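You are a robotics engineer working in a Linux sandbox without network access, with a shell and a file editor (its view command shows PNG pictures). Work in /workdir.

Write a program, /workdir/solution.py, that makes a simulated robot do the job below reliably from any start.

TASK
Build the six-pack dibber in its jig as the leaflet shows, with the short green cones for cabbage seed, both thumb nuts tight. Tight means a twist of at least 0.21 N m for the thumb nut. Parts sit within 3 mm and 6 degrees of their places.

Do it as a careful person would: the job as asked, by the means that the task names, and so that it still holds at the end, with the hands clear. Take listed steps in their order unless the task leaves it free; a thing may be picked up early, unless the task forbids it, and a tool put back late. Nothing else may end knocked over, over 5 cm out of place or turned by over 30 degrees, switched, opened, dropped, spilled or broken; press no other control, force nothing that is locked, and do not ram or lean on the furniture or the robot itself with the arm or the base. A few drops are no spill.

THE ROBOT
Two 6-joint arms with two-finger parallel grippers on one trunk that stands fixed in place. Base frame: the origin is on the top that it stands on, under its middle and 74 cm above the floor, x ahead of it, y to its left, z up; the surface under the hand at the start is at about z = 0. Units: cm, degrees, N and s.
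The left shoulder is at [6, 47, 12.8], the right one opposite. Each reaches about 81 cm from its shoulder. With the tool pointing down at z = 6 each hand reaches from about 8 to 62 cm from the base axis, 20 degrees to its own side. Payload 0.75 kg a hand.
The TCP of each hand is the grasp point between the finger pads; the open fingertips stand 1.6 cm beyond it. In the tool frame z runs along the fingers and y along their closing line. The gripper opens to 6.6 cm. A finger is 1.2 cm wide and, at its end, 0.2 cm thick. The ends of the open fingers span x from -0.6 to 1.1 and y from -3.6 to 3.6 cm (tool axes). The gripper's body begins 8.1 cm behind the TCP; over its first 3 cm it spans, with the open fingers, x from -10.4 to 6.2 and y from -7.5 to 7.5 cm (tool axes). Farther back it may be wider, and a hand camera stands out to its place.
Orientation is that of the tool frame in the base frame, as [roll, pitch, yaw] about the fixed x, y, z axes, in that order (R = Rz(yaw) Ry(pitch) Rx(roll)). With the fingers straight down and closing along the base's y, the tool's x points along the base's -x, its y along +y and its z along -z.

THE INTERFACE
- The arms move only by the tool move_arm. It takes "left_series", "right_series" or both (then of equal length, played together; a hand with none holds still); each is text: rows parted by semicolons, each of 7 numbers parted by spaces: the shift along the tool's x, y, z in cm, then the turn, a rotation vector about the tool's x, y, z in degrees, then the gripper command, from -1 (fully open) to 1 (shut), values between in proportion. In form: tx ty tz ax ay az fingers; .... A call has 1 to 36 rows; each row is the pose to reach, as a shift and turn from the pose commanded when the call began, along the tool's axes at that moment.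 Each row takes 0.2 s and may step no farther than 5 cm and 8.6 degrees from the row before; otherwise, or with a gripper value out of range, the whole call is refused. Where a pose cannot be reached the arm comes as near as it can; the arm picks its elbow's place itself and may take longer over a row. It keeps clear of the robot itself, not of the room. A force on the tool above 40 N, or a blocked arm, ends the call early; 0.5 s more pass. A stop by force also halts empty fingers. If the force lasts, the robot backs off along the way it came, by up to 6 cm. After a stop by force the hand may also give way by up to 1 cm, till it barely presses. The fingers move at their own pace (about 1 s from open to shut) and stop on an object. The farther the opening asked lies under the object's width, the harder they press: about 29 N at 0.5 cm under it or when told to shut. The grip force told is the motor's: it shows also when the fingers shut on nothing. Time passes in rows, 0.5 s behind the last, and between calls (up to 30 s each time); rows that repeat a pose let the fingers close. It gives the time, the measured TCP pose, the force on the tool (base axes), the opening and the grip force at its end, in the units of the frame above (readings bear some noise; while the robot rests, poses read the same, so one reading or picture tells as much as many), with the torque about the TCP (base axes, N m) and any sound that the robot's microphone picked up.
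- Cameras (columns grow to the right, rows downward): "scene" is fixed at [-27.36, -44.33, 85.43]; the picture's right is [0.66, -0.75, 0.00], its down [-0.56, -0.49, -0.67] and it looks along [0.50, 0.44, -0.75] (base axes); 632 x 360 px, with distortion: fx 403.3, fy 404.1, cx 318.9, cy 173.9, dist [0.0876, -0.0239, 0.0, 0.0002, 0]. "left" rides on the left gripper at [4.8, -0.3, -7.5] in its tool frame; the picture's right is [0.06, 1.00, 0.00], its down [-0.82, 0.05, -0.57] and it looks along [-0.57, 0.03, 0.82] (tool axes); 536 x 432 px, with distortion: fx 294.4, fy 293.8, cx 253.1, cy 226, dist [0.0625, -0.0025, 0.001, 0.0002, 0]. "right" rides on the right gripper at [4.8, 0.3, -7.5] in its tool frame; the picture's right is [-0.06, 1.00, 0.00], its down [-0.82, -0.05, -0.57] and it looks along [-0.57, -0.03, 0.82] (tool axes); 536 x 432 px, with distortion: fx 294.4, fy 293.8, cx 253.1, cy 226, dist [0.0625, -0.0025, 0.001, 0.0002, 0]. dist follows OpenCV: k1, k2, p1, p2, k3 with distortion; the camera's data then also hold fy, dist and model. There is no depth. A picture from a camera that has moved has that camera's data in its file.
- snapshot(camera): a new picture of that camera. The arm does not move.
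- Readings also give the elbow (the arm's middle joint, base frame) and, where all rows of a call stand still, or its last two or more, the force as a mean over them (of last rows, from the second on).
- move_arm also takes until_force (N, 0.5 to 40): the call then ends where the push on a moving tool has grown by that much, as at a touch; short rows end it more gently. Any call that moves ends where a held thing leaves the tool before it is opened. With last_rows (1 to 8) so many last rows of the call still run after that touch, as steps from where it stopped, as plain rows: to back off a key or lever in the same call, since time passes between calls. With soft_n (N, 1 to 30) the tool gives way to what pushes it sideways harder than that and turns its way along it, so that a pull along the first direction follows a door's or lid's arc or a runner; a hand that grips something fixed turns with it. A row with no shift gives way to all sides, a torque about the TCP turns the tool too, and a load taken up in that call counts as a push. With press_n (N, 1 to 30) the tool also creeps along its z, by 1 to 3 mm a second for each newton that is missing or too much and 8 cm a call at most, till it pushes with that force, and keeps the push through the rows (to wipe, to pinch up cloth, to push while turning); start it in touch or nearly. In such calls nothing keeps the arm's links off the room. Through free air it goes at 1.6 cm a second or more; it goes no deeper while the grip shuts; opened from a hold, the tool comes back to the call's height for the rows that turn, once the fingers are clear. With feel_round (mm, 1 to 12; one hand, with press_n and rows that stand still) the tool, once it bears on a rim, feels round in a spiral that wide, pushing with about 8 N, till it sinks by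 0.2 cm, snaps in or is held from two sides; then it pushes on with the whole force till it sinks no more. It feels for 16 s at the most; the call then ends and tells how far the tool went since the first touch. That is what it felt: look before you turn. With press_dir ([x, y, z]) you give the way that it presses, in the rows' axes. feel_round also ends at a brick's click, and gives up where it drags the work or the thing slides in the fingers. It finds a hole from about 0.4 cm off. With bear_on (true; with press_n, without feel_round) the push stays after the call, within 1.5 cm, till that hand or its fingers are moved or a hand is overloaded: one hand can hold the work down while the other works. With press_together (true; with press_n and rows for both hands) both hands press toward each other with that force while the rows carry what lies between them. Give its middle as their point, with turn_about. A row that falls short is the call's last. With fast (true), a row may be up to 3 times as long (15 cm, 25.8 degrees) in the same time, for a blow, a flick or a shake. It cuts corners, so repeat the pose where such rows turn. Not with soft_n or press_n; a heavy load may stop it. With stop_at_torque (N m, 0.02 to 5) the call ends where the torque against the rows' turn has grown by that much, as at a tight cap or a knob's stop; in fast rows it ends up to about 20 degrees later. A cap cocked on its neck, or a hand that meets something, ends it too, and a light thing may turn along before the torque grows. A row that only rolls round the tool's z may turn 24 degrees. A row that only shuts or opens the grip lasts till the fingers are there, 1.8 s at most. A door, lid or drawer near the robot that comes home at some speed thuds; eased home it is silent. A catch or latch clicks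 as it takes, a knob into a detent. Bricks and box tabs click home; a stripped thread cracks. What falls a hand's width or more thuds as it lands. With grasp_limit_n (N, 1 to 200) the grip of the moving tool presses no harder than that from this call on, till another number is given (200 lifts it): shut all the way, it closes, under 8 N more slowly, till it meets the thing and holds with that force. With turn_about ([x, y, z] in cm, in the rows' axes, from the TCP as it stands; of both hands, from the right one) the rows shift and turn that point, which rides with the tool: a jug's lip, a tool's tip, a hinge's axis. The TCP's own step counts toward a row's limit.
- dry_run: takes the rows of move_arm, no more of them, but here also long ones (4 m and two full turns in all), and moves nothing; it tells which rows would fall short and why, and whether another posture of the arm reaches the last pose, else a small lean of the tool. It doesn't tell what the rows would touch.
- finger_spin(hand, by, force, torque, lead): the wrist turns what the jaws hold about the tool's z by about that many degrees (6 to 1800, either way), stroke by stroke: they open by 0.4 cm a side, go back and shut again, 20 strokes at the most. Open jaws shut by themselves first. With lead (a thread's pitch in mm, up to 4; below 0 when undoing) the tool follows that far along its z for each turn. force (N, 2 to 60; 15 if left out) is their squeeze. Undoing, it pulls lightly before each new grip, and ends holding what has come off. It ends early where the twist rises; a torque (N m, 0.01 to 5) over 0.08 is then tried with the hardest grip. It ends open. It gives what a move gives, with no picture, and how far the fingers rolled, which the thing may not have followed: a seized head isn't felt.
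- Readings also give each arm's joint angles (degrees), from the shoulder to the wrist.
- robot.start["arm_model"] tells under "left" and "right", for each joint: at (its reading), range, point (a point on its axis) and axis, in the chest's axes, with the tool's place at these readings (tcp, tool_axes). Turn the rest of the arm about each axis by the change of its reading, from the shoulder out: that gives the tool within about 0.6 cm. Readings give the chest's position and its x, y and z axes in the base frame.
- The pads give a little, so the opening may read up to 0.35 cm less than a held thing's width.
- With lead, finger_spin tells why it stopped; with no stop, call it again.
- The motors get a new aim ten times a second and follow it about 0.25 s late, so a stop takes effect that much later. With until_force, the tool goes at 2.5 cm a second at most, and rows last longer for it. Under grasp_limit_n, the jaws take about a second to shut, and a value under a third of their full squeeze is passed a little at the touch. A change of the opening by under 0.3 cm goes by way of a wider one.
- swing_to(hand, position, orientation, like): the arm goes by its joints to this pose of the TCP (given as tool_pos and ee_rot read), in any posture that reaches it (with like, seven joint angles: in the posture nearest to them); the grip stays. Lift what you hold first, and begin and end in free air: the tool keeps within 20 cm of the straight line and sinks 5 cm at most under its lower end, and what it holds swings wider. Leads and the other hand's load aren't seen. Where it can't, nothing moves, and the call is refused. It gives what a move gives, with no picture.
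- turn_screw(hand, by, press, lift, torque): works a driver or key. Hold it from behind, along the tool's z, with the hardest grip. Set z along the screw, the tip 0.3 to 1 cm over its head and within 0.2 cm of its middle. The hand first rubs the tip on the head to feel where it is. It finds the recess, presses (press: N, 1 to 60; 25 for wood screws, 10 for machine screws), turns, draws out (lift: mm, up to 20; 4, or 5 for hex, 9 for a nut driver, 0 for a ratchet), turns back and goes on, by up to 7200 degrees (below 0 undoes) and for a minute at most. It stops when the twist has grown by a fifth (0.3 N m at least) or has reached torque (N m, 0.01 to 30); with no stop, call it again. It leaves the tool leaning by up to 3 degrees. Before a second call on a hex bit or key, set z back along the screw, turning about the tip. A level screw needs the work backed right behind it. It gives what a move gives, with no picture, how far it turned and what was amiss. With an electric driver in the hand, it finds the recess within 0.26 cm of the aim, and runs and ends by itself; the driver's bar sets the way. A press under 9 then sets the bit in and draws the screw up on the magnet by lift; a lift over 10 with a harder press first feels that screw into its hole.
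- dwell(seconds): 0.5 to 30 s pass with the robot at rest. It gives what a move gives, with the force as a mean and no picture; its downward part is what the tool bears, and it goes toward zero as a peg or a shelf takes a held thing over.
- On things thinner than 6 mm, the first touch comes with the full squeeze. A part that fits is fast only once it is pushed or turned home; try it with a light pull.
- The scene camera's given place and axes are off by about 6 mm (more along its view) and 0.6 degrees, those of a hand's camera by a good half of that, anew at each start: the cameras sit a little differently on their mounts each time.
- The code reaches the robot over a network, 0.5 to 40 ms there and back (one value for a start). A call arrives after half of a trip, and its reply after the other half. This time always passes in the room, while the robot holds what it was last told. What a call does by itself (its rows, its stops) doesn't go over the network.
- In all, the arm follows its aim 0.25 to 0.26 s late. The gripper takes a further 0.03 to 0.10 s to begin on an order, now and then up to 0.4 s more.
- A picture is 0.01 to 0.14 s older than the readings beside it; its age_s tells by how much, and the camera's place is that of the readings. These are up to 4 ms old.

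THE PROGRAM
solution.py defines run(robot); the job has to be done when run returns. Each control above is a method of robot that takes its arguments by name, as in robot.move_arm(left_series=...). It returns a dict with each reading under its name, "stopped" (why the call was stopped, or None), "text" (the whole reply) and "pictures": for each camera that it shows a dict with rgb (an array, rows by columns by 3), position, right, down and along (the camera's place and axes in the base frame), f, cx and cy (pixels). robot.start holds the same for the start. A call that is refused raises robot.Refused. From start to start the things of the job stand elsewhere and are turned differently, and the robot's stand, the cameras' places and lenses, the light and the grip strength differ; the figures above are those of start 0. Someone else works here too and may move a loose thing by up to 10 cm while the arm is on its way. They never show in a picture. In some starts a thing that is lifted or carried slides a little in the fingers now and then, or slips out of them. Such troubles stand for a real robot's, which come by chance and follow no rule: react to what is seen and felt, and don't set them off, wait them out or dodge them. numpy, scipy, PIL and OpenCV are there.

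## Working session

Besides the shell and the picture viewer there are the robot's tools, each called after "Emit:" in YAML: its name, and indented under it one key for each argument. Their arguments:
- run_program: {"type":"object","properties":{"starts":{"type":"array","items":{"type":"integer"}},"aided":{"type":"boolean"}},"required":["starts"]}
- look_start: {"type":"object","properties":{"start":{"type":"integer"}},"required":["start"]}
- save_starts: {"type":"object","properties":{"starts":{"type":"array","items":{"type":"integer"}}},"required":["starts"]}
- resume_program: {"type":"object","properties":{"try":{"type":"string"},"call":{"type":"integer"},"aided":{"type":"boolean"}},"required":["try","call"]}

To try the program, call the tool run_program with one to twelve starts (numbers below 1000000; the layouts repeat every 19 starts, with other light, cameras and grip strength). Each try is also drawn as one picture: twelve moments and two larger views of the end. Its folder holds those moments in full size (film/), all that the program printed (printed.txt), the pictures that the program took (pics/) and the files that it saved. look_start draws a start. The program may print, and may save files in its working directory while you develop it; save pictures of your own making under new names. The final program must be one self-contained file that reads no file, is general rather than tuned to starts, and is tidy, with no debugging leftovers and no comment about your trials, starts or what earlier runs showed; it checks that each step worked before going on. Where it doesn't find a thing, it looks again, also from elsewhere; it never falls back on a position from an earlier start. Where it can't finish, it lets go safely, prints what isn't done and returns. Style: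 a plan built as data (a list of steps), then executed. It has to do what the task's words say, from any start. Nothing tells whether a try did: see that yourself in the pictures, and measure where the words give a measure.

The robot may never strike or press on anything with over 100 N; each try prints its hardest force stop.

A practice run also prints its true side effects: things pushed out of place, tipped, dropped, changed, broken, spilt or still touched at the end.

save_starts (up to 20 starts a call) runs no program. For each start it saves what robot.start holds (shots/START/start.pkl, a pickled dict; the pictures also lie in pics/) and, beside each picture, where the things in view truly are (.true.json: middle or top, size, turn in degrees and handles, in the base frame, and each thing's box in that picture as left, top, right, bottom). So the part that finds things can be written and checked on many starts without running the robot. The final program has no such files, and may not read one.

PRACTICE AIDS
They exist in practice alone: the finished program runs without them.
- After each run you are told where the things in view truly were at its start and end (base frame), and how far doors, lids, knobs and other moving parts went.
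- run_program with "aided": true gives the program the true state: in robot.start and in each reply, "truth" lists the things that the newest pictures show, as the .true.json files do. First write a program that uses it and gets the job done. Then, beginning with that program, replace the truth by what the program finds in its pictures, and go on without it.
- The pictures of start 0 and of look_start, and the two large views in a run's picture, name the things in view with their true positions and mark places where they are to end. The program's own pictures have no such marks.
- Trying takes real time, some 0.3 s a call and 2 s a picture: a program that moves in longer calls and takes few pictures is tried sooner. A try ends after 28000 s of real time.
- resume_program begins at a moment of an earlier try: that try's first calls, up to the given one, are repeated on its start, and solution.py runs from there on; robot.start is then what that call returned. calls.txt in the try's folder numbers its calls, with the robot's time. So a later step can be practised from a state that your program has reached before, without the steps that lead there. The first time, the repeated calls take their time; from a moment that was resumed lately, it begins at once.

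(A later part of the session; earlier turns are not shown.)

```bash
cd /workdir && cat src/10_geom.py src/20_view.py src/30_arm.py
```

```text
"""Builds the six-pack dibber in its jig: six short cones, keeper plate, two spacers, handle, two thumb nuts.

The hands survey the bench and calibrate themselves on the dibber plate. Then the steps of PLAN are carried out:
each part is measured in the hand camera, gripped, measured again in the grip, fitted and checked.
Units: cm, degrees, N. Poses are 4 x 4 matrices in the base frame; a part's origin is the middle of its underside.
"""
from collections import namedtuple
from contextlib import suppress

import cv2
import numpy as np
from scipy.ndimage import gaussian_filter1d
from scipy.optimize import linear_sum_assignment
from scipy.spatial.transform import Rotation

# ---------------------------------------------------------------- geometry

UP = np.array([0.0, 0.0, 1.0])


def turn(axis, degrees):
    """Rotation matrices about the x (0), y (1) or z (2) axis."""
    angle = np.radians(degrees)
    j, k = (axis + 1) % 3, (axis + 2) % 3
    rot = np.zeros(np.shape(angle) + (3, 3))
    rot[..., axis, axis] = 1
    rot[..., j, j] = rot[..., k, k] = np.cos(angle)
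    rot[..., k, j], rot[..., j, k] = np.sin(angle), -np.sin(angle)
    return rot


def frame(position=(0, 0, 0), rot=np.eye(3)):
    position = np.asarray(position, float)
    pose = np.zeros(np.broadcast_shapes(position.shape[:-1], rot.shape[:-2]) + (4, 4))
    pose[..., :3, :3], pose[..., :3, 3], pose[..., 3, 3] = rot, position, 1
    return pose


def inverse(pose):
    return np.linalg.inv(pose)


def apply(pose, points):
    return np.asarray(points, float) @ np.swapaxes(pose[..., :3, :3], -1, -2) + (
        pose[:3, 3] if pose.ndim == 2 else pose[..., None, :3, 3])


def from_row(row):
    """The pose of a shift and a rotation vector."""
    return frame(row[..., :3], Rotation.from_rotvec(row[..., 3:6], degrees=True).as_matrix())


def to_row(pose):
    return np.concatenate([pose[..., :3, 3], Rotation.from_matrix(pose[..., :3, :3]).as_rotvec(degrees=True)], -1)


def shifted(pose, shift):
    return frame(shift) @ pose


def length(vectors):
    return np.linalg.norm(vectors, axis=-1)


def unit(vectors):
    return vectors / np.maximum(length(vectors), 1e-9)[..., None]


def angle_between(a, b):
    return np.degrees(np.arccos(np.clip(np.sum(unit(a) * unit(b), -1), -1, 1)))


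def lean(pose):
    return angle_between(pose[..., :3, 2], UP)


def heading(vector):
    return np.degrees(np.arctan2(vector[..., 1], vector[..., 0]))


def ring(radius, z, centre=(0, 0), count=32):
    angle = np.linspace(0, 2 * np.pi, count, endpoint=False)
    return np.c_[centre[0] + radius * np.cos(angle), centre[1] + radius * np.sin(angle), np.full(count, z)]


def corners(half_x, half_y, *heights):
    return np.array([[x, y, z] for x in (-half_x, half_x) for y in (-half_y, half_y) for z in heights], float)


class Solid:
    """A box standing on the origin of its pose, with its upright edges rounded (so also a cylinder)."""

    def __init__(self, pose, half_x, half_y, height, rounding=0.0, alike=False):
        self.into = inverse(pose @ frame((0, 0, height / 2)))
        self.half = np.array([half_x, half_y, height / 2])
        self.rounding, self.alike = rounding, alike

    def distance(self, points):
        d = np.abs(apply(self.into, points)) - self.half
        x, y = d[..., 0] + self.rounding, d[..., 1] + self.rounding
        flat = np.hypot(np.maximum(x, 0), np.maximum(y, 0)) + np.minimum(np.maximum(x, y), 0) - self.rounding
        return np.hypot(np.maximum(flat, 0), np.maximum(d[..., 2], 0)) + np.minimum(np.maximum(flat, d[..., 2]), 0)

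    def hides(self, eye, points):
        """Whether the solid stands between the eye and each point; one that looks alike also hides it from behind."""
        start, rays = apply(self.into, eye), self.into[:3, :3] @ (points - eye).T + 1e-9
        a, b = (-self.half - start)[:, None] / rays, (self.half - start)[:, None] / rays
        enter, leave = np.maximum(np.minimum(a, b).max(0), 0), np.minimum(np.maximum(a, b).min(0), 9 if self.alike else 1)
        hidden = enter < leave
        if self.rounding and hidden.any():
            hidden[hidden] = self.distance(eye + (enter + leave)[hidden, None] / 2 * (points[hidden] - eye)) < 0
        return hidden


def cylinder(pose, radius, height):
    return Solid(pose, radius, radius, height, radius)


# ---------------------------------------------------------------- the arms

UPPER_ARM, FOREARM, HAND, ELBOW_STRAIGHT = 30.594, 30.0, 19.98, 11.31
TOOL_AXES = np.array([[0.0, 0, 1], [0, 1, 0], [-1, 0, 0]])
POINTING_DOWN = np.diag([-1.0, 1, -1])
JOINT_LOW = np.array([-168, -95, 29, -120, 15, -168])
JOINT_HIGH = np.array([168, 64, 168, 120, 121, 168])
FINGER_OPEN, FINGERTIP = 6.6, 1.6


class Chain:
    """The kinematics of the right arm (side 1) or the left one (side -1), its shoulder shifted and tilted by an error."""

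    def __init__(self, side, error=np.zeros(6)):
        self.side, self.base = side, frame((6.0, -47.0 * side, 12.8)) @ from_row(error)
        self.shoulder = self.base[:3, 3]

    def links(self, joints):
        """The elbow, the wrist and the tool's pose."""
        q = np.moveaxis(np.asarray(joints, float), -1, 0)
        swing = self.base[:3, :3] @ turn(2, self.side * q[0])
        elbow = self.shoulder + UPPER_ARM * (swing @ turn(1, q[1] + ELBOW_STRAIGHT - 90))[..., 0]
        forearm = swing @ turn(1, q[1] + q[2] - 90) @ turn(0, self.side * q[3])
        wrist = elbow + FOREARM * forearm[..., 0]
        rot = forearm @ turn(1, q[4]) @ turn(0, self.side * q[5]) @ TOOL_AXES
        return elbow, wrist, frame(wrist + HAND * rot[..., 2], rot)

    def pose(self, joints):
        return self.links(joints)[-1]

    def joints(self, pose):
        """Elbow up and wrist bent down; out of reach the elbow comes out straight."""
        pose = inverse(self.base) @ pose
        wrist = pose[..., :3, 3] - HAND * pose[..., :3, 2]
        reach, swing = length(wrist), heading(wrist)
        bend = np.arccos(np.clip((reach ** 2 - UPPER_ARM ** 2 - FOREARM ** 2) / (2 * UPPER_ARM * FOREARM), -1, 1))
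        rise = np.arcsin(wrist[..., 2] / reach) + np.arctan2(FOREARM * np.sin(bend), UPPER_ARM + FOREARM * np.cos(bend))
        lift, elbow = 90 - ELBOW_STRAIGHT - np.degrees(rise), np.degrees(bend) + ELBOW_STRAIGHT
        m = np.swapaxes(turn(2, swing) @ turn(1, lift + elbow - 90), -1, -2) @ pose[..., :3, :3] @ TOOL_AXES.T
        roll, spin = np.arctan2(m[..., 1, 0], -m[..., 2, 0]), np.arctan2(m[..., 0, 1], m[..., 0, 2])
        return np.stack([self.side * swing, lift, elbow, self.side * np.degrees(roll),
                         np.degrees(np.arccos(np.clip(m[..., 0, 0], -1, 1))), self.side * np.degrees(spin)], -1)

    def sag(self, joints):
        """By how much each joint's aim has to lead for the weight that it bears."""
        elbow, wrist, tool = self.links(joints)
        tcp, outward = tool[..., :3, 3], unit((wrist - self.shoulder) * (1, 1, 0))
        out = [np.sum((point - self.shoulder) * outward, -1) / 100 for point in (elbow, wrist, tcp)]
        lead = np.zeros(np.shape(joints))
        lead[..., 1] = -2.02 * out[0] - 0.25 * out[1] - 1.21 * out[2]
        lead[..., 2] = 0.95 * (out[1] - out[0]) - 2.38 * (out[2] - out[0])
        lead[..., 3] = 0.025 * self.side * np.sum(np.cross(tcp - wrist, UP) * unit(wrist - elbow), -1)
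        return lead

    def spheres(self, joints, in_hand):
        """The centres and radii of the spheres in the tool frame, of the forearm and of the upper arm."""
        elbow, wrist, tool = self.links(joints)
        steps = np.linspace(0, 1, 6)[:, None]
        forearm = wrist[..., None, :] + steps * (elbow - wrist)[..., None, :]
        upper_arm = elbow[..., None, :] + steps[1:3] * (self.shoulder - elbow)[..., None, :]
        return np.concatenate([apply(tool, in_hand[:, :3]), forearm, upper_arm], -2), np.r_[in_hand[:, 3], [4.5] * 8]


def within_limits(joints):
    return ((joints > JOINT_LOW) & (joints < JOINT_HIGH)).all(-1)


def finger_section(z):
    """The span in x, the gap to the gripping plane and the thickness of a finger at a z of the tool."""
    levels = (-8.1, -5.2, -2.3, 0.0, FINGERTIP)
    return [np.interp(z, levels, values) for values in ((-2.5, -2.5, -1.55, -0.8, -0.25), (2.7, 2.7, 1.9, 1.3, 0.85),
                                                        (0.4, 0.4, 0.0, 0.0, 0.0), (2.5, 2.7, 2.1, 1.0, 0.2))]


def hand_spheres(opening):
    """Rows of x, y, z and radius that fill the gripper, in the tool frame."""
    spheres = []
    for z in (1.45, 1.1, 0.65, 0.1, -0.6, -1.5, -2.6, -3.9, -5.2, -6.8):
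        back, front, gap, thickness = finger_section(z)
        radius = thickness / 2
        spheres += [(x, sign * (opening / 2 + gap + radius), z, radius)
                    for sign in (-1, 1) for x in np.linspace(back + 0.8 * radius, front - 0.8 * radius, 3)]
    spheres += [(x, y, -9.5, 1.6) for x in (-0.2, 1.0) for y in np.linspace(-6.3, 6.3, 8)]
    spheres += [(5.0, 0, -8.3, 1.15), (3.4, 0, -9.2, 1.2), (-3.8, 0, -12, 2.2)]
    spheres += [(x, y, z, 1.7) for x in (-10.2, -7.4) for y in (-1.4, 1.4) for z in (-11, -12.8)]
    spheres += [(0, 0, z, 3.7) for z in (-12, -15, -18, -21)]
    return np.array(spheres)


# ---------------------------------------------------------------- seeing

Contour = namedtuple("Contour", "role points shade")
Contour.__doc__ = "The outline of a convex 'body', or of a 'face' or 'hole' on top; the thing has more of the shade."
Trace = namedtuple("Trace", "view points lines owners sought")
Trace.__doc__ = "Points of a thing, the lines in a view on which they were seen, their contours, and the number sought of each."


def camera_pose(picture):
    u, _, v = np.linalg.svd(np.c_[picture["right"], picture["down"], picture["along"]])
    return frame(picture["position"], u @ v)


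def ramp(values, zero, one):
    return np.clip((values - zero) / (one - zero), 0, 1)


SHADES = {
    "light": lambda green, blue, level: 2.5 * level,
    "dark": lambda green, blue, level: 2 * ramp(green + blue, 0.03, 0.2) - level,
    "white": lambda green, blue, level: 3 * (level + blue),
    "paper": lambda green, blue, level: ramp(level, 0.05, 0.2) * ramp(blue, -0.15, -0.08),
    "green": lambda green, blue, level: ramp(green, 0.2, 0.42) * ramp(blue, 0.05, -0.12),
    "blue": lambda green, blue, level: ramp(blue, 0.15, 0.33) * ramp(green, 0.1, 0.25),
    "brown": lambda green, blue, level: ramp(green, -0.06, -0.14) * ramp(level, 0.05, -0.1) * ramp(green, -0.5, -0.4),
    "wood": lambda green, blue, level: ramp(blue, -0.08, -0.2) * ramp(green, 0.05, -0.05),
    "black": lambda green, blue, level: ramp(level, -0.35, -0.65) * ramp(green + blue, 0.06, 0.18) * ramp(green, 0.4, 0.28),
    "grey": lambda green, blue, level: ramp(green + blue, 0.06, 0.16) * ramp(level, -0.25, 0.05) * ramp(green, 0.3, 0.2),
}


class View:
    """An undistorted picture of a hand camera. Its pose follows the arm's calibration."""

    def __init__(self, arm, picture):
        self.arm = arm
        self.reading = arm.nominal.joints(camera_pose(picture) @ inverse(arm.nominal_mount))
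        self.lens = np.array([[picture["f"], 0, picture["cx"]], [0, picture["fy"], picture["cy"]], [0, 0, 1]])
        self.size = np.array(picture["rgb"].shape[1::-1])
        source = cv2.initUndistortRectifyMap(self.lens, np.array(picture["dist"], float), None, self.lens,
                                             tuple(self.size), cv2.CV_32FC1)
        self.rgb = cv2.remap(picture["rgb"], *source, cv2.INTER_CUBIC)
        self.clear = ((np.dstack(source) > 2) & (np.dstack(source) < self.size - 3)).all(-1).astype(np.uint8)
        rim = 0.4 if arm.mount is arm.nominal_mount else 0.15
        for sign in (-1, 1):
            finger = [(x, sign * (arm.opening / 2 + y), z) for z in (-5.2, -2.3, 0, FINGERTIP + rim)
                      for back, front, gap, thickness in [finger_section(z)]
                      for x in (back - rim, front + rim) for y in (gap - rim, gap + thickness + rim)]
            cv2.fillConvexPoly(self.clear, cv2.convexHull(self.pixels(finger, arm.mount).astype(np.int32)), 0)

    @property
    def camera(self):
        return self.arm.chain.pose(self.reading + self.arm.offsets) @ self.arm.mount

    def pixels(self, points, camera):
        seen = apply(inverse(camera), points) @ self.lens.T
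        return np.where(seen[..., 2:] > 0.5, seen[..., :2] / np.maximum(seen[..., 2:], 0.5), -1e4)

    def shows(self, points, camera, solids=()):
        """Whether the points are in the picture, behind neither a finger nor one of the solids."""
        column, row = np.clip(self.pixels(points, camera).round().astype(int), 0, self.size - 1).T
        shown = self.clear[row, column] > 0
        if solids and shown.any():
            inside = points[shown]
            shown[shown] = ~np.any([solid.hides(camera[:3, 3], inside) for solid in solids], 0)
        return shown

    def colours(self, pixels):
        """The colours at a two-dimensional array of pixels."""
        return cv2.remap(self.rgb, pixels.astype(np.float32), None, cv2.INTER_CUBIC).astype(np.float32)

    def shade(self, name, colours):
        """How much the colours have of a shade, judged against the bench's colour."""
        red, green, blue = np.moveaxis(np.log((np.maximum(colours, 0) + 4) / (self.arm.bench_colour + 4)), -1, 0)
        return SHADES[name](green - red, blue - green, (red + green + blue) / 3)

    def trace(self, contours, pose, reach, solids=(), camera=None):
        """Seeks the edges of a thing within so many pixels of where they would be at the pose."""
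        camera = self.camera if camera is None else camera
        steps = np.arange(-reach - 2, reach + 2.01, 0.5)
        points, lines, owners, sought = [np.zeros((0, 3))], [np.zeros((0, 3))], [], np.zeros(len(contours))
        for index, contour, local, normals in self.outlines(contours, inverse(pose) @ camera):
            shown = self.shows(apply(pose, local), camera, solids)
            if not shown.any():
                continue
            local, normals = local[shown], normals[shown] * (-1 if contour.role == "hole" else 1)
            pixels = self.pixels(apply(pose, local), camera)
            colours = gaussian_filter1d(self.colours(pixels[:, None] + steps[:, None] * normals[:, None]), 1, axis=1)
            shade = self.shade(contour.shade, colours)
            slope = length(colours[:, 5:-3] - colours[:, 3:-5]) / self.arm.bench_colour.mean()
            score = slope * np.clip(2 * (shade[:, :-8] - shade[:, 8:]), 0, 1) / (1 + (steps[4:-4] / reach) ** 2)
            best = score[:, 1:-1].argmax(1) + 1
            before, peak, after = (slope[np.arange(len(best)), best + k] for k in (-1, 0, 1))
            fine = np.clip(0.5 * (before - after) / np.minimum(before - 2 * peak + after, -1e-6), -1.5, 1.5)
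            found = score[np.arange(len(best)), best] > 0.02
            offsets = np.sum(pixels * normals, -1) + steps[best + 4] + 0.5 * fine
            points.append(local[found])
            lines.append(np.c_[normals, -offsets][found] @ self.lens)
            owners += [index] * found.sum()
            sought[index] = len(local)
        return Trace(self, np.concatenate(points), np.concatenate(lines), np.array(owners, int), sought)

    def outlines(self, contours, camera):
        """Each contour that faces the camera, points along it, and the outward directions there in the picture."""
        outlines = []
        for index, contour in enumerate(contours):
            pixels = self.pixels(contour.points, camera)
            turned_away = contour.role != "body" and unit(camera[:3, 3] - contour.points.mean(0))[2] < 0.25
            if turned_away or (pixels == -1e4).any():
                continue
            hull = cv2.convexHull(pixels.astype(np.float32), returnPoints=False)[:, 0]
            points, sides = contour.points[hull], pixels[np.roll(hull, -1)] - pixels[hull]
            ends = np.r_[0, np.cumsum(length(sides))]
            count = int(np.clip(ends[-1] / 3, 12, 250))
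            side, part = np.divmod(np.interp((np.arange(count) + 0.5) * ends[-1] / count, ends, np.arange(len(ends))), 1)
            side = side.astype(int)
            along = points[side] + part[:, None] * (np.roll(points, -1, 0) - points)[side]
            outlines.append((index, contour, along, self.pixels(along, camera), unit(sides[side, ::-1] * (1, -1))))
        for index, contour, along, pixels, normals in outlines:
            free = np.ones(len(along), bool)
            for _, other, _, rim, outward in outlines:
                if other is not contour and other.role == contour.role == "body":
                    free &= (pixels @ outward.T - np.sum(rim * outward, -1)).max(1) > 0.5
            yield index, contour, along[free], normals[free]


def misses(trace, pose, camera):
    """By how many pixels the traced points lie beside their lines."""
    seen = apply(inverse(camera) @ pose, trace.points)
    return np.sum(seen * trace.lines, -1) / seen[:, 2]


def solve(errors, start, traces, noise):
    """Robust Gauss-Newton; the unknowns are in units of their doubt, and one view counts as 25 edge points."""
    share = np.concatenate([np.full(len(t.points), min(1, 25 / max(len(t.points), 1))) for t in traces])
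    x = np.array(start, float)
    for spread in (8 * noise, 4 * noise, 2 * noise, 1.5 * noise, 1.5 * noise):
        error = errors(x)
        slopes = np.array([errors(x + step) - error for step in 1e-4 * np.eye(len(x))]) / 1e-4
        weighted = slopes * share / (noise ** 2 * (1 + (error / spread) ** 2))
        x -= np.linalg.solve(weighted @ slopes.T + np.eye(len(x)), weighted @ error + x)
    return x


def fit(views, contours, guess, doubt, solids=(), reaches=(7, 4, 2, 2)):
    """Moves a thing onto its edges. Returns its pose, the share of its outline that fits, and the traces."""
    cameras, x, pose = [view.camera for view in views], np.zeros(6), guess

    def errors(y):
        moved = guess @ from_row(y * doubt)
        return np.concatenate([misses(trace, moved, camera) for trace, camera in zip(traces, cameras)])

    for reach in reaches:
        traces = [view.trace(contours, pose, reach, solids, camera) for view, camera in zip(views, cameras)]
        x = solve(errors, x, traces, 0.2 * reach)
        pose = guess @ from_row(x * doubt)
    fitting = counted = 0
    for trace, camera in zip(traces, cameras):
        close = abs(misses(trace, pose, camera)) < np.maximum(1, 20 / length(apply(pose, trace.points) - camera[:3, 3]))
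        weights = 40 / np.maximum(trace.sought, 40)
        fitting, counted = fitting + weights[trace.owners[close]].sum(), counted + weights @ trace.sought
    return pose, fitting / max(counted, 20), traces


class Chart:
    """A level grid over the bench on which views are merged and searched."""

    def __init__(self, low, high, cell=0.25):
        self.cell = cell
        self.grid = np.stack(np.meshgrid(*(np.arange(a, b, cell) for a, b in zip(low, high)), indexing="ij"), -1)

    def merge(self, views, shade, z, solids=()):
        """The mean of a shade over the views at a height, and how well each cell is seen."""
        points = np.dstack([self.grid, np.full(self.grid.shape[:2], z)])
        total, weights = np.zeros(points.shape[:2]), np.zeros(points.shape[:2])
        for view in views:
            camera = view.camera
            shown = view.shows(points.reshape(-1, 3), camera, solids).reshape(weights.shape)
            distance = length(points[shown] - camera[:3, 3])
            weight = ((camera[2, 3] - z) / distance) ** 3 * np.minimum(35 / distance, 1.3) ** 2
            total[shown] += weight * view.shade(shade, view.colours(view.pixels(points, camera))[shown])
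            weights[shown] += weight
        return total / np.maximum(weights, 0.05), weights

    def match(self, image, pattern, radius, yaws):
        """Per cell the best answer to a pattern (a weight for each x and y of a thing), and its yaw."""
        steps = self.cell * np.arange(-round(radius / self.cell), round(radius / self.cell) + 1)
        offsets = np.stack(np.meshgrid(steps, steps, indexing="ij"), -1)
        answers = []
        for yaw in yaws:
            kernel = pattern(*np.moveaxis(offsets @ turn(2, yaw)[:2, :2], -1, 0)).astype(float)
            kernel /= np.where(kernel > 0, kernel[kernel > 0].sum(), max(-kernel[kernel < 0].sum(), 1))
            answers.append(cv2.filter2D(image, cv2.CV_32F, kernel, borderType=cv2.BORDER_CONSTANT))
        return np.max(answers, 0), np.asarray(yaws)[np.argmax(answers, 0)]

    def peaks(self, score, yaw, least, apart, most):
        """The best cells as (score, x, y, yaw)."""
        score, found = score.copy(), []
        while len(found) < most and score.max() > least:
            cell = np.unravel_index(score.argmax(), score.shape)
            found.append((score[cell], *self.grid[cell], yaw[cell]))
            score[length(self.grid - self.grid[cell]) < apart] = -1
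        return found


# ---------------------------------------------------------------- moving

FRICTION = np.array([0.05, 0.68, 0.43, 0.15, 0.23, 0.15])
TRAVEL_STEP, APPROACH_STEP, FITTING_STEP = 3.0, 1.0, 0.4


class Setback(Exception):
    """A step did not work out; it may be tried again."""


class Arm:
    """One arm in true coordinates: its readings are corrected by the joints' offsets, its aim for sag and friction."""

    def __init__(self, robot, name):
        self.robot, self.name = robot, name
        self.chain = self.nominal = Chain(1 if name == "right" else -1)
        self.offsets, self.slack, self.bias = np.zeros((3, 6))
        self.asked_opening, self.aim, self.aim_known = FINGER_OPEN, None, False
        self.take(robot.start)
        picture = robot.start["pictures"][name]
        self.mount = self.nominal_mount = inverse(self.nominal.pose(self.reading)) @ camera_pose(picture)
        self.bench_colour = np.median(picture["rgb"][:150].reshape(-1, 3), 0)
        self.guess_aim()

    @property
    def joints(self):
        return self.reading + self.offsets

    @property
    def pose(self):
        return self.chain.pose(self.joints)

    def take(self, reply):
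        rot = Rotation.from_euler("xyz", reply[self.name + "_ee_rot"], degrees=True).as_matrix()
        self.reading = self.nominal.joints(frame(reply[self.name + "_tool_pos"], rot))
        self.opening, self.twist = reply[self.name + "_width"], -rot[:, 2] @ reply[self.name + "_wrist_torque"]
        return reply

    def guess_aim(self):
        """After a stop the aim is known only from where the arm is."""
        self.aim, self.aim_known = self.reading + self.chain.sag(self.joints) + self.slack, False
        self.bias = np.zeros(6)

    def reset_aim(self):
        """In free air: makes the robot's aim the one that is reckoned with here, once the two have drifted apart."""
        if self.aim_known and abs(self.bias).max() < 1.2:
            return
        self.guess_aim()
        pose = self.nominal.pose(self.aim)
        angles = Rotation.from_matrix(pose[:3, :3]).as_euler("xyz", degrees=True)
        with suppress(self.robot.Refused):
            self.take(self.robot.swing_to(hand=self.name, position=pose[:3, 3].tolist(), orientation=angles.tolist(),
                                          like=np.insert(self.aim, 2, 0).tolist()))
            self.aim_known = True

    def send(self, aims, **options):
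        rows = to_row(inverse(self.nominal.pose(self.aim)) @ self.nominal.pose(aims))
        fingers = 1 - 2 * self.asked_opening / FINGER_OPEN
        series = ";".join(" ".join(f"{value:.4f}" for value in (*row, fingers)) for row in rows)
        reply = self.take(self.robot.move_arm(**{self.name + "_series": series}, **options))
        self.aim = aims[-1]
        if not reply["stopped"] and "out of reach" in reply["text"]:
            reply["stopped"] = "the arm fell short"
        if reply["stopped"]:
            self.guess_aim()
        return reply

    def follow(self, waypoints, step=TRAVEL_STEP, touching=False, **options):
        """Goes through joint waypoints by at most so many cm a row. Returns why it was stopped, or None."""
        knots = np.vstack([self.joints, waypoints])
        path = np.vstack([knots[:1]] + [np.linspace(a, b, 21)[1:] for a, b in zip(knots, knots[1:])])
        poses = self.chain.pose(path)
        moves = to_row(inverse(poses[:-1]) @ poses[1:])
        rows = np.r_[0, np.cumsum(np.maximum(length(moves[:, :3]) / step, length(moves[:, 3:]) / 6.5) + 1e-9)]
        marks = np.linspace(0, rows[-1], int(rows[-1]) + 2)[1:]
        marks = np.r_[marks[:-1], rows[-1] - 0.3 * marks[0], rows[-1], rows[-1]]
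        path = np.array([np.interp(marks, rows, joint) for joint in path.T]).T
        aims, previous = [self.aim], knots[0]
        for joints, lead in zip(path, self.chain.sag(path)):
            self.slack = np.clip(self.slack + 10 * (joints - previous), -FRICTION, FRICTION)
            aim, previous = joints - self.offsets + lead + self.slack + self.bias, joints
            move = to_row(inverse(self.nominal.pose(aims[-1])) @ self.nominal.pose(aim))
            aims += list(np.linspace(aims[-1], aim, int(max(length(move[:3]) / 4.6, length(move[3:]) / 8)) + 2)[1:])
        for part in np.array_split(aims[1:], (len(aims) + 34) // 36):
            stopped = self.send(part, **options)["stopped"]
            if stopped:
                return stopped
        if not touching:
            error = path[-1] - self.joints
            self.bias = np.clip(self.bias + 0.45 * error / max(abs(error).max(), 1), -2, 2)
        return None

    def line(self, goal, step=APPROACH_STEP, **options):
        """Moves the tool straight to a pose."""
        start = self.pose
        move = to_row(inverse(start) @ goal)
        parts = np.linspace(0, 1, int(length(move[:3]) + length(move[3:]) / 5) + 2)[1:, None]
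        return self.follow(self.chain.joints(start @ from_row(parts * move)), step, **options)

    def settle(self, goal, tolerance, points=(0, 0, FINGERTIP)):
        """Corrects till points of the tool are where the goal has them; their height counts half."""
        for tries in range(10):
            miss = length((apply(self.pose, points) - apply(goal, points)) * (1, 1, 0.5)).mean()
            if miss < tolerance * 1.08 ** tries:
                return
            if tries > 1 and miss > 1 or self.line(goal):
                raise Setback("the hand does not get to its place")

    def set_fingers(self, opening):
        self.asked_opening = float(np.clip(opening, 0, FINGER_OPEN))
        self.send(np.array([self.aim, self.aim]))

    def mean_twist(self):
        """The torque against the tool's roll, over a few readings."""
        twists = [self.twist]
        for _ in range(3):
            self.send(self.aim[None])
            twists.append(self.twist)
        return np.mean(twists)

    def look(self):
        return View(self, self.robot.snapshot(camera=self.name)["pictures"][self.name])
```

```bash
cd /workdir && cat src/40_things.py src/45_parts.py src/50_routes.py
```

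```text
# ---------------------------------------------------------------- the jig and what stands about

PLATE_TOP, STUD_SHOULDER, STUD_TOP = 5.7, 13.5, 14.8
HOLES = [(x, y) for y in (-2.05, 2.05) for x in (0, -4.1, 4.1)]
STUDS = [(-7.4, 0), (7.4, 0)]
PLATE_CONTOURS = [Contour("face", corners(9, 4.25, PLATE_TOP), "white")] + [
    Contour("hole", ring(0.745, PLATE_TOP, hole), "white") for hole in HOLES]
LEAFLET_FACE = frame(rot=turn(0, 63))
LEAFLET_CONTOURS = [Contour("body", apply(LEAFLET_FACE, corners(21, 14.85, 0) + (0, 14.85, 0)), "paper")]
BLOCK_TOP = 6.2
BLOCK_HOLES = [(x, y) for x in (-6.9, -2.3, 2.3, 6.9) for y in (-2.3, 2.3)]
BLOCK_CONTOURS = [Contour("body", corners(9.5, 5, 0, BLOCK_TOP), "wood")] + [
    Contour("hole", ring(0.75, BLOCK_TOP, hole), "light") for hole in BLOCK_HOLES]
ROBOT_SOLIDS = [cylinder(frame(), 5, 4), cylinder(frame(), 4, 10), cylinder(frame((0, 0, 8), turn(1, -14.6)), 2.6, 55)] + [
    solid for foot in (frame((6, -47, 0)), frame((6, 47, 0)))
    for solid in (cylinder(foot, 10.5, 0.5), cylinder(foot, 6.5, 14), Solid(foot @ frame((-10, 0, 0)), 9, 6.5, 6))]
KEPT_FREE = [cylinder(frame(), 5.2, 12)] + [cylinder(frame((6, y, 0)), 11.2, 8.7) for y in (-47, 47)]
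UNSEEN_SOLIDS = [Solid(frame((30, 0, 0)), 60, 60, 13), Solid(frame((60, 0, 0)), 24, 38, 26)]


def stud_solids(jig):
    return [cylinder(jig @ frame((*stud, PLATE_TOP)), 0.4, STUD_TOP - PLATE_TOP) for stud in STUDS]


def jig_solids(jig):
    return [Solid(jig, 13.5, 6.5, 1), Solid(jig @ frame((0, 0, 4.5)), 9, 4.25, 1.2), *stud_solids(jig),
            *(Solid(jig @ frame((x, 0, 0)), 2, 5.4, 5.5) for x in (-8.3, 8.3))]


def leaflet_solids(leaflet):
    return [Solid(leaflet @ LEAFLET_FACE @ frame((0, 14.85, -8)), 21.3, 15.2, 8.2)]


def on_bench(x, y, yaw):
    return frame((x, y, 0), turn(2, yaw))


def box_pattern(half_x, half_y, border):
    """Counts a rectangle for and a border around it against."""
    return lambda x, y: 2 * ((abs(x) < half_x) & (abs(y) < half_y)) - (
        (abs(x) < half_x + border) & (abs(y) < half_y + border))


def plate_pattern(x, y):
    to_hole = np.min([np.hypot(x - hole[0], y - hole[1]) for hole in HOLES], 0)
    return box_pattern(8.5, 4, 0)(x, y) * (to_hole > 1.1) - (to_hole < 0.6)


def leaflet_pattern(x, y):
    """The lower margin of the sheet, seen from the bench in front of it."""
    return 2 * ((abs(x) < 21) & (y > 0) & (y < 2.5)) - ((abs(x) < 25) & (abs(y) < 2.5))


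def find_plate(view, like=None):
    """The jig's pose as one view has it, and its trace; None if the plate does not show."""
    chart = Chart((0, -32), (62, 32))
    score, yaw = chart.match(chart.merge([view], "paper", PLATE_TOP)[0], plate_pattern, 10, np.arange(0, 180, 6))
    for _, x, y, yaw in chart.peaks(score, yaw, 0.45, 3, 3):
        guess = on_bench(x, y, yaw)
        if like is not None and guess[:3, 0] @ like[:3, 0] < 0:
            guess = on_bench(x, y, yaw + 180)
        pose, share, (trace,) = fit([view], PLATE_CONTOURS, guess, np.repeat((3, 6), 3), reaches=(7, 5, 3, 2, 2))
        if share > 0.7 and trace.sought.sum() > 150:
            return pose, trace
    return None


def calibrate(arms, traces, jig):
    """Fits each arm's joint offsets, shoulder and camera mount, and the jig's pose, to all the traces of the plate."""
    doubt = np.r_[5, 5, 8, np.tile(np.repeat((3, 0.4, 0, 0.35, 0.4), (6, 5, 1, 3, 3)), 2)]
    traces = [trace for arm in arms for trace in traces if trace.view.arm is arm]
    readings = [np.array([t.view.reading for t in traces if t.view.arm is arm]).reshape(-1, 6) for arm in arms]
    owner = np.repeat(np.arange(len(traces)), [len(trace.points) for trace in traces])
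    points = np.concatenate([np.c_[trace.points, np.ones(len(trace.points))] for trace in traces])
    lines = np.concatenate([trace.lines for trace in traces])

    def errors(x):
        values = x * doubt
        cameras = np.concatenate([
            Chain(arm.nominal.side, own[6:12]).pose(reading + own[:6]) @ arm.nominal_mount @ from_row(own[12:])
            for arm, reading, own in zip(arms, readings, values[3:].reshape(2, -1))])
        seen = np.einsum("nij,nj->ni", (inverse(cameras) @ jig @ on_bench(*values[:3]))[owner, :3], points)
        return np.sum(seen * lines, -1) / seen[:, 2]

    x = np.zeros(len(doubt))
    for noise in (6, 0.6):
        x = solve(errors, x, traces, noise)
    for arm, own in zip(arms, (x * doubt)[3:].reshape(2, -1)):
        arm.offsets, arm.chain = own[:6], Chain(arm.nominal.side, own[6:12])
        arm.mount = arm.nominal_mount @ from_row(own[12:])
    return jig @ on_bench(*(x * doubt)[:3]), np.median(abs(errors(x)))


def find_leaflet(views, solids):
    chart = Chart((5, -60), (100, 60), 0.5)
    score, yaw = chart.match(chart.merge(views, "paper", 0.5, solids)[0], leaflet_pattern, 26, np.arange(-150, -29, 3))
    for _, x, y, yaw in chart.peaks(score, yaw, 0.3, 5, 1):
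        return fit(views, LEAFLET_CONTOURS, on_bench(x, y, yaw), (2, 2, 0, 0, 0, 3), solids, (12, 7, 4))[0]
    return None


def find_block(views, solids, jig, known=None):
    """The pose of the block with the long cones. It takes good views to overrule a known pose."""
    if known is not None and fit(views, BLOCK_CONTOURS, known, (0.1, 0.1, 0, 0, 0, 1), solids)[1] > 0.3:
        return known
    chart = Chart((-15, -60), (75, 60), 0.5)
    wood = chart.merge(views, "wood", BLOCK_TOP, solids)[0]
    score, yaw = chart.match(wood, box_pattern(9.5, 5, 2), 14, np.arange(0, 180, 4))
    score[length(chart.grid - jig[:2, 3]) < 12] = 0
    for _, x, y, yaw in chart.peaks(score, yaw, 0.3, 5, 12):
        pose, share, _ = fit(views, BLOCK_CONTOURS, on_bench(x, y, yaw), (1, 1, 0, 0, 0, 4), solids)
        if share > (0.35 if known is None else 0.6):
            return pose
    return known


# ---------------------------------------------------------------- the parts

Grip = namedtuple("Grip", "tool width tilt cost seats")
Grip.__doc__ = "The tool's pose in the part's frame, and whether the part can be fitted from there."
Sign = namedtuple("Sign", "z pattern yaws least postures")
Sign.__doc__ = "How a part shows on a chart at a height, the least answer that counts, and its poses about that spot."


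def grips(spots, width, overshoot, tilts, seats, easy_tilt=30):
    """Grips with the fingertips so far beyond a spot, tilted about their closing line but reaching no lower."""
    holds = []
    for spot in spots:
        for tilt in tilts:
            rise = max(0, 0.55 * abs(np.sin(np.radians(tilt))) - overshoot * (1 - np.cos(np.radians(tilt))))
            tool = frame(spot + rise * UP, turn(1, tilt) @ POINTING_DOWN) @ frame((-0.3, 0, overshoot - FINGERTIP))
            holds.append(Grip(tool, width, tilt, (tilt / easy_tilt) ** 2 + (spot[0] / 2.2) ** 2, abs(tilt) <= seats))
    return holds


def disc_pattern(hole, radius, border):
    return lambda x, y: 2 * ((np.hypot(x, y) < radius) & (np.hypot(x, y) >= hole)) - (np.hypot(x, y) < radius + border)


class Kind:
    """A kind of part. Its pieces are (half x, half y, bottom, top); round kinds turn freely about their z."""

    def __init__(self, name, count, shade, is_round, pieces, contours, signs, holds, rests=(frame(),)):
        self.name, self.count, self.shade, self.is_round = name, count, shade, is_round
        self.pieces, self.contours, self.signs, self.grips, self.rests = pieces, contours, signs, holds, rests
        self.height = max(piece[3] for piece in pieces)
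        self.turns = frame(rot=turn(2, np.arange(0, 360, 15 if is_round else 180)))
        self.skin = np.concatenate([ring(x, z, count=8) if is_round else corners(x, y, z)
                                    for x, y, *ends in pieces for z in ends])

    def spheres(self):
        """Rows of x, y, z and radius that about cover the part."""
        x, y = np.max(self.pieces, 0)[:2]
        radius = y if self.is_round else self.height / 2 + 0.2
        spots = [np.linspace(-max(half - radius, 0), max(half - radius, 0), int(np.ceil(half / radius - 1e-6)))
                 for half in (x, y, self.height / 2)]
        return np.array([(a, b, c + self.height / 2, radius) for a in spots[0] for b in spots[1] for c in spots[2]])

    def middle(self, pose):
        return apply(pose, (0, 0, self.height / 2))

    def tilted(self, pose, degrees):
        middle = frame((0, 0, self.height / 2))
        return pose @ middle @ frame(rot=turn(1, degrees)) @ inverse(middle)

    def fit(self, views, guess, doubt, solids=(), reaches=(7, 4, 2, 2)):
        """Fits the part, turning it about its middle. Returns its pose and the share of its outline that fits."""
        middle = frame((0, 0, self.height / 2))
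        contours = [contour._replace(points=contour.points - middle[:3, 3]) for contour in self.contours]
        doubt = np.multiply(doubt, (1, 1, 1, 1, 1, not self.is_round))
        pose, share, _ = fit(views, contours, guess @ middle, doubt, solids, reaches)
        return pose @ inverse(middle), share

    def locate(self, views, guess, shift, solids):
        """Fits a part that is at rest; one that stands on the bench comes out upright, one sunk into things fits ill."""
        pose, share = self.fit(views, guess, (shift, shift, shift, 6, 6, 4), solids) if lean(guess) > 0 else (guess, 0)
        if lean(pose) < 14 and abs(self.middle(pose)[2] - self.height / 2) < 0.6:
            guess = on_bench(*apply(pose, (0, 0, 0.8 * self.height))[:2], heading(pose[:3, 0]))
        if lean(guess) == 0:
            pose, share = self.fit(views, guess, (shift, shift, 0.04, 0, 0, 3), solids)
        skin = apply(pose, self.skin)
        sunk = min([skin[:, 2].min()] + [solid.distance(skin).min() for solid in solids]) < -0.6
        return levelled(pose) if self.is_round and lean(pose) > 0 else pose, 0 if sunk else share


def levelled(pose):
    """The same pose of a round thing, turned about its axis till its y is level."""
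    return frame(pose[:3, 3], turn(2, heading(pose[:3, 2])) @ turn(1, lean(pose)))


def bar(name, shade, half_width, height, overshoot):
    contours = [Contour("body", corners(9, half_width, 0, height), shade)] + [
        Contour("hole", ring(0.5, height, stud), "light") for stud in STUDS]
    sign = Sign(height, box_pattern(9, half_width, 1), np.arange(0, 180, 4), 0.3, frame([(0, 0, -height)]))
    spots = [(x, 0, height / 2) for x in (0, -2, 2, -4, 4)]
    return Kind(name, 1, shade, False, [(9, half_width, 0, height)], contours, [sign],
                grips(spots, 2 * half_width, overshoot, np.arange(-45, 46, 5), 35), [on_bench(0, 0, yaw) for yaw in (0, 90)])


FALLEN_CONE = np.array([frame(rot=turn(2, yaw) @ turn(1, tilt)) @ frame((0, 0, -z)) for z in (3.5, 2.7)
                        for tilt in (0, 20, 38, 51, 64, 76, 90, 110, 180) for yaw in range(0, 360, 15)])
CONE = Kind("short cone", 6, "green", True, [(1.05, 1.05, 3, 4), (0.7, 0.7, 1.5, 3), (0.3, 0.3, 0.4, 1.5)],
            [Contour("body", np.r_[ring(1.05, 3), ring(1.05, 4)], "green"),
             Contour("body", np.r_[ring(0.7, 3), ring(0.7, 1.7), ring(0.08, 0)], "green")],
            [Sign(z, disc_pattern(0, 1.0, 0), [0], 0.55, FALLEN_CONE) for z in (3.5, 2.3, 1.1, 6.6)],
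            grips([(0, 0, 3.5)], 2.1, 0.6, np.arange(-75, 76, 5), 75)
            + [grip._replace(cost=grip.cost + 2) for grip in grips([(0, 0, 3.5)], 2.1, 0.27, np.arange(-105, 106, 15), 75)]
            + grips([(0, 0, 1.9)], 1.4, 0.18, (-120, -105, -90, -75, 75, 90, 105, 120), 0),
            [on_bench(0, 0, yaw) @ frame((-2.5, 0, 0.22), turn(1, 76)) for yaw in range(0, 360, 45)])
KEEPER = bar("keeper plate", "blue", 2.8, 1.2, 0.35)
HANDLE = bar("handle", "brown", 1.2, 2.0, 0.6)
SPACER = Kind("spacer", 2, "grey", True, [(1, 1, 0, 4)],
              [Contour("face", ring(1, 4), "light"), Contour("hole", ring(0.48, 4), "light")],
              [Sign(4, disc_pattern(0.45, 1, 0.5), [0], 0.3, frame([(0, 0, -4)]))],
              grips([(0, 0, 3)], 2.0, 0.9, np.arange(-60, 61, 5), 50))
NUT = Kind("thumb nut", 2, "black", True, [(1.6, 1.6, 0, 1.8)],
           [Contour("body", np.r_[ring(1.56, 0.65), ring(1.53, 1.75)], "dark"), Contour("hole", ring(0.39, 1.8), "light")],
           [Sign(1.3, disc_pattern(0, 1.5, 1.2), [0], 0.3, frame([(0, 0, -1.3)]))],
           grips([(0, 0, 1.2)], 3.2, 0.55, (-45, -35, -27, -20, -13, 0, 13, 20, 27, 35, 45), 20, 10))
KINDS = [CONE, KEEPER, SPACER, HANDLE, NUT]


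class Part:
    def __init__(self, kind, pose):
        self.kind, self.pose, self.seat = kind, pose, None

    @property
    def middle(self):
        return self.kind.middle(self.pose)

    def solids(self, alike=False):
        return [Solid(self.pose @ frame((0, 0, bottom)), x, y, top - bottom, x * self.kind.is_round, alike)
                for x, y, bottom, top in self.kind.pieces]

    def distance(self, point):
        return min(solid.distance(point) for solid in self.solids())


def fill(views, kind, poses, solids):
    """How much of the part's shade the views show where it would be at each pose."""
    points = apply(poses, (kind.skin - (0, 0, kind.height / 2)) * 0.85 + (0, 0, kind.height / 2))
    total = weights = 0
    for view in views:
        camera = view.camera
        shown = view.shows(points.reshape(-1, 3), camera, solids).reshape(points.shape[:2])
        total = total + shown * view.shade(kind.shade, view.colours(view.pixels(points, camera)))
        weights = weights + shown
    return (total / np.maximum(weights, 1)).mean(-1) - np.maximum(-points[..., 2].min(-1), 0)


def likeliest(views, kind, guesses, solids):
    """The few poses near the guesses that fill the part's shade best, by ever finer random search."""
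    rng, middle = np.random.default_rng(0), frame((0, 0, kind.height / 2))
    for spread in (1.0, 0.7, 0.35):
        nudges = from_row(spread * rng.normal(0, (0.5, 0.5, 0.5, 10, 10, 0), (700, 6)))
        tries = guesses[np.arange(len(nudges)) % len(guesses)] @ middle @ nudges @ inverse(middle)
        guesses = tries[np.argsort(-fill(views, kind, tries, solids))[:int(20 * spread)]]
    return guesses[:3]


def showing(views, spot, solids):
    """The nearest views that show a spot."""
    return sorted((view for view in views if view.shows(spot[None], view.camera, solids)[0]),
                  key=lambda view: length(view.camera[:3, 3] - spot))[:8]


def seek(views, kind, chart, solids, known):
    """The parts of a kind that the views show on a chart, other than the known parts; the surest first."""
    peaks, found = [], []
    for sign in kind.signs:
        image = chart.merge(views, kind.shade, sign.z, solids)[0]
        score, yaw = chart.match(image, sign.pattern, 3 if kind.is_round else 11, sign.yaws)
        peaks += [(*peak, sign) for peak in chart.peaks(score, yaw, sign.least, 1.8, kind.count + 3)]
    for score, x, y, yaw, sign in sorted(peaks, key=lambda peak: -peak[0]):
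        spot, sure = np.array([x, y, sign.z]), known + [part for _, share, part in found if share > 0.7]
        about = [solid for solid in solids if solid.distance(spot) < 25]
        if any(part.distance(spot) < 1 for part in sure) or any(solid.distance(spot) < 0 for solid in about):
            continue
        near = showing(views, spot, about)
        if len(near) < 2:
            continue
        guesses = frame(spot, turn(2, yaw)) @ sign.postures
        fits = [kind.locate(near, guesses[0], 0.5, about)]
        if fits[0][1] < 0.7 and len(guesses) > 1:
            fits += [kind.locate(near, guess, 0.4, about) for guess in likeliest(near, kind, guesses, about)]
        pose, share = max(fits, key=lambda result: result[1])
        DEBUG and print(kind.name, round(score, 2), spot, len(near), round(share, 2), kind.middle(pose), lean(pose).round())
        if share > 0.45:
            found.append((share + score / 2 + 0.03 * len(near) + 0.25 * (lean(pose) == 0), share, Part(kind, pose)))
    parts = []
    for _, _, part in sorted(found, key=lambda entry: -entry[0]):
        if all(other.distance(part.middle) > 0.6 for other in known + parts):
            parts.append(part)
    return parts


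# ---------------------------------------------------------------- routes and viewpoints

TRAVEL_ROOM = 3.0


def room(chain, joints, spheres, solids):
    """The distance of each sphere of an arm from the bench, the solids and, for the hand, the upper arm."""
    centres, radii = chain.spheres(joints, spheres)
    out, upper_arm = centres - chain.shoulder, unit(centres[..., -1:, :] - chain.shoulder)
    own = length(out - np.clip(np.sum(out * upper_arm, -1), 0, UPPER_ARM)[..., None] * upper_arm) - 4
    own[..., len(spheres):] = np.inf
    return np.min([centres[..., 2], own] + [solid.distance(centres) for solid in solids], 0) - radii


def raised(joints, degrees):
    """The arm swung up at the shoulder, the hand kept about as it points."""
    return np.clip(joints + np.array([0, -1, 0, 0, 1, 0]) * degrees, np.minimum(JOINT_LOW, joints),
                   np.maximum(JOINT_HIGH, joints))


def climb(chain, joints, rise):
    """Waypoints straight up while the arm reaches, then up by the shoulder at about a degree for each cm."""
    steps = np.arange(1.0, rise + 0.5)
    upright = chain.joints(shifted(chain.pose(joints), steps[:, None] * UP))
    count = int(np.cumprod(within_limits(upright) & (abs(upright - joints).max(-1) < 60)).sum())
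    waypoints = list(upright[:count][::-3][::-1])
    return waypoints + ([raised(([joints] + waypoints)[-1], rise - count)] if count < len(steps) else [])


def route(chain, start, goal, spheres, solids):
    """Joint waypoints that keep their distance, which may only be less close to both ends."""
    rng, rises = np.random.default_rng(0), (0, 4, 8, 13, 19, 26)
    ups, downs = [climb(chain, start, rise) for rise in rises], [climb(chain, goal, rise)[::-1] for rise in rises]
    options = [ups[a] + downs[b] + [goal] for a, b in sorted(np.ndindex(len(rises), len(rises)), key=sum)]
    for a, b in rng.integers(0, 4, (60, 2)):
        detour = np.clip((start + goal) / 2 + rng.normal((0, -25, 20, 0, 0, 0), 20), JOINT_LOW, JOINT_HIGH)
        options.append(ups[a] + [detour] + downs[b] + [goal])
    best, best_spare = None, -np.inf
    for option in options:
        knots = [start] + option
        path = np.vstack([np.linspace(a, b, int(abs(b - a).max() / 2) + 2) for a, b in zip(knots, knots[1:])])
        free = room(chain, path, spheres, solids).min(-1)
        gone = np.r_[0, np.cumsum(length(np.diff(chain.pose(path)[:, :3, 3], axis=0)))]
        spare = (free - np.minimum(TRAVEL_ROOM, np.minimum(free[0] + np.maximum(gone - 5, 0) / 3,
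                                                           free[-1] + np.maximum(gone[-1] - gone - 5, 0) / 3))).min()
        if spare > -0.15:
            return option
        if spare > best_spare and free.min() > min(1.0, free[0], free[-1]) - 0.3:
            best, best_spare = option, spare
    if best is None:
        raise Setback("there is no clear way for the arm")
    return best


def viewpoints(arm, target, distances, solids, hiding, rng):
    """Joint angles from which the hand camera sees the target points."""
    tries = 4000
    towards = turn(2, rng.uniform(0, 360, tries)) @ turn(1, 180 - 42 * np.sqrt(rng.random(tries)))
    cameras = frame(target.mean(0) - rng.uniform(*distances, (tries, 1)) * towards[:, :, 2],
                    towards @ turn(2, rng.uniform(0, 360, tries)) @ turn(0, -18))
    joints = arm.chain.joints(cameras @ inverse(arm.mount))
    usable = within_limits(joints) & within_limits(joints + 6) & within_limits(joints - 6) & (abs(joints[:, 3]) < 65)
    joints, eyes = joints[usable], cameras[usable, :3, 3]
    usable = room(arm.chain, joints, hand_spheres(FINGER_OPEN), solids).min(-1) > TRAVEL_ROOM + 1
    for solid in hiding:
        usable &= np.array([solid.hides(eye, target).mean() < 0.3 for eye in eyes], bool)
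    return joints[usable]


def unlikeness(joints, other):
    return length((joints - other) * (1, 1, 1, 1, 1, 0.4))


def most_unlike(joints, count):
    """So many of the sets of joint angles, as unlike each other as can be."""
    chosen = []
    while len(chosen) < min(count, len(joints)):
        chosen.append(joints[np.min([unlikeness(joints, other) for other in chosen or [joints.mean(0)]], 0).argmax()])
    return sorted(chosen, key=lambda angles: angles[5])
```

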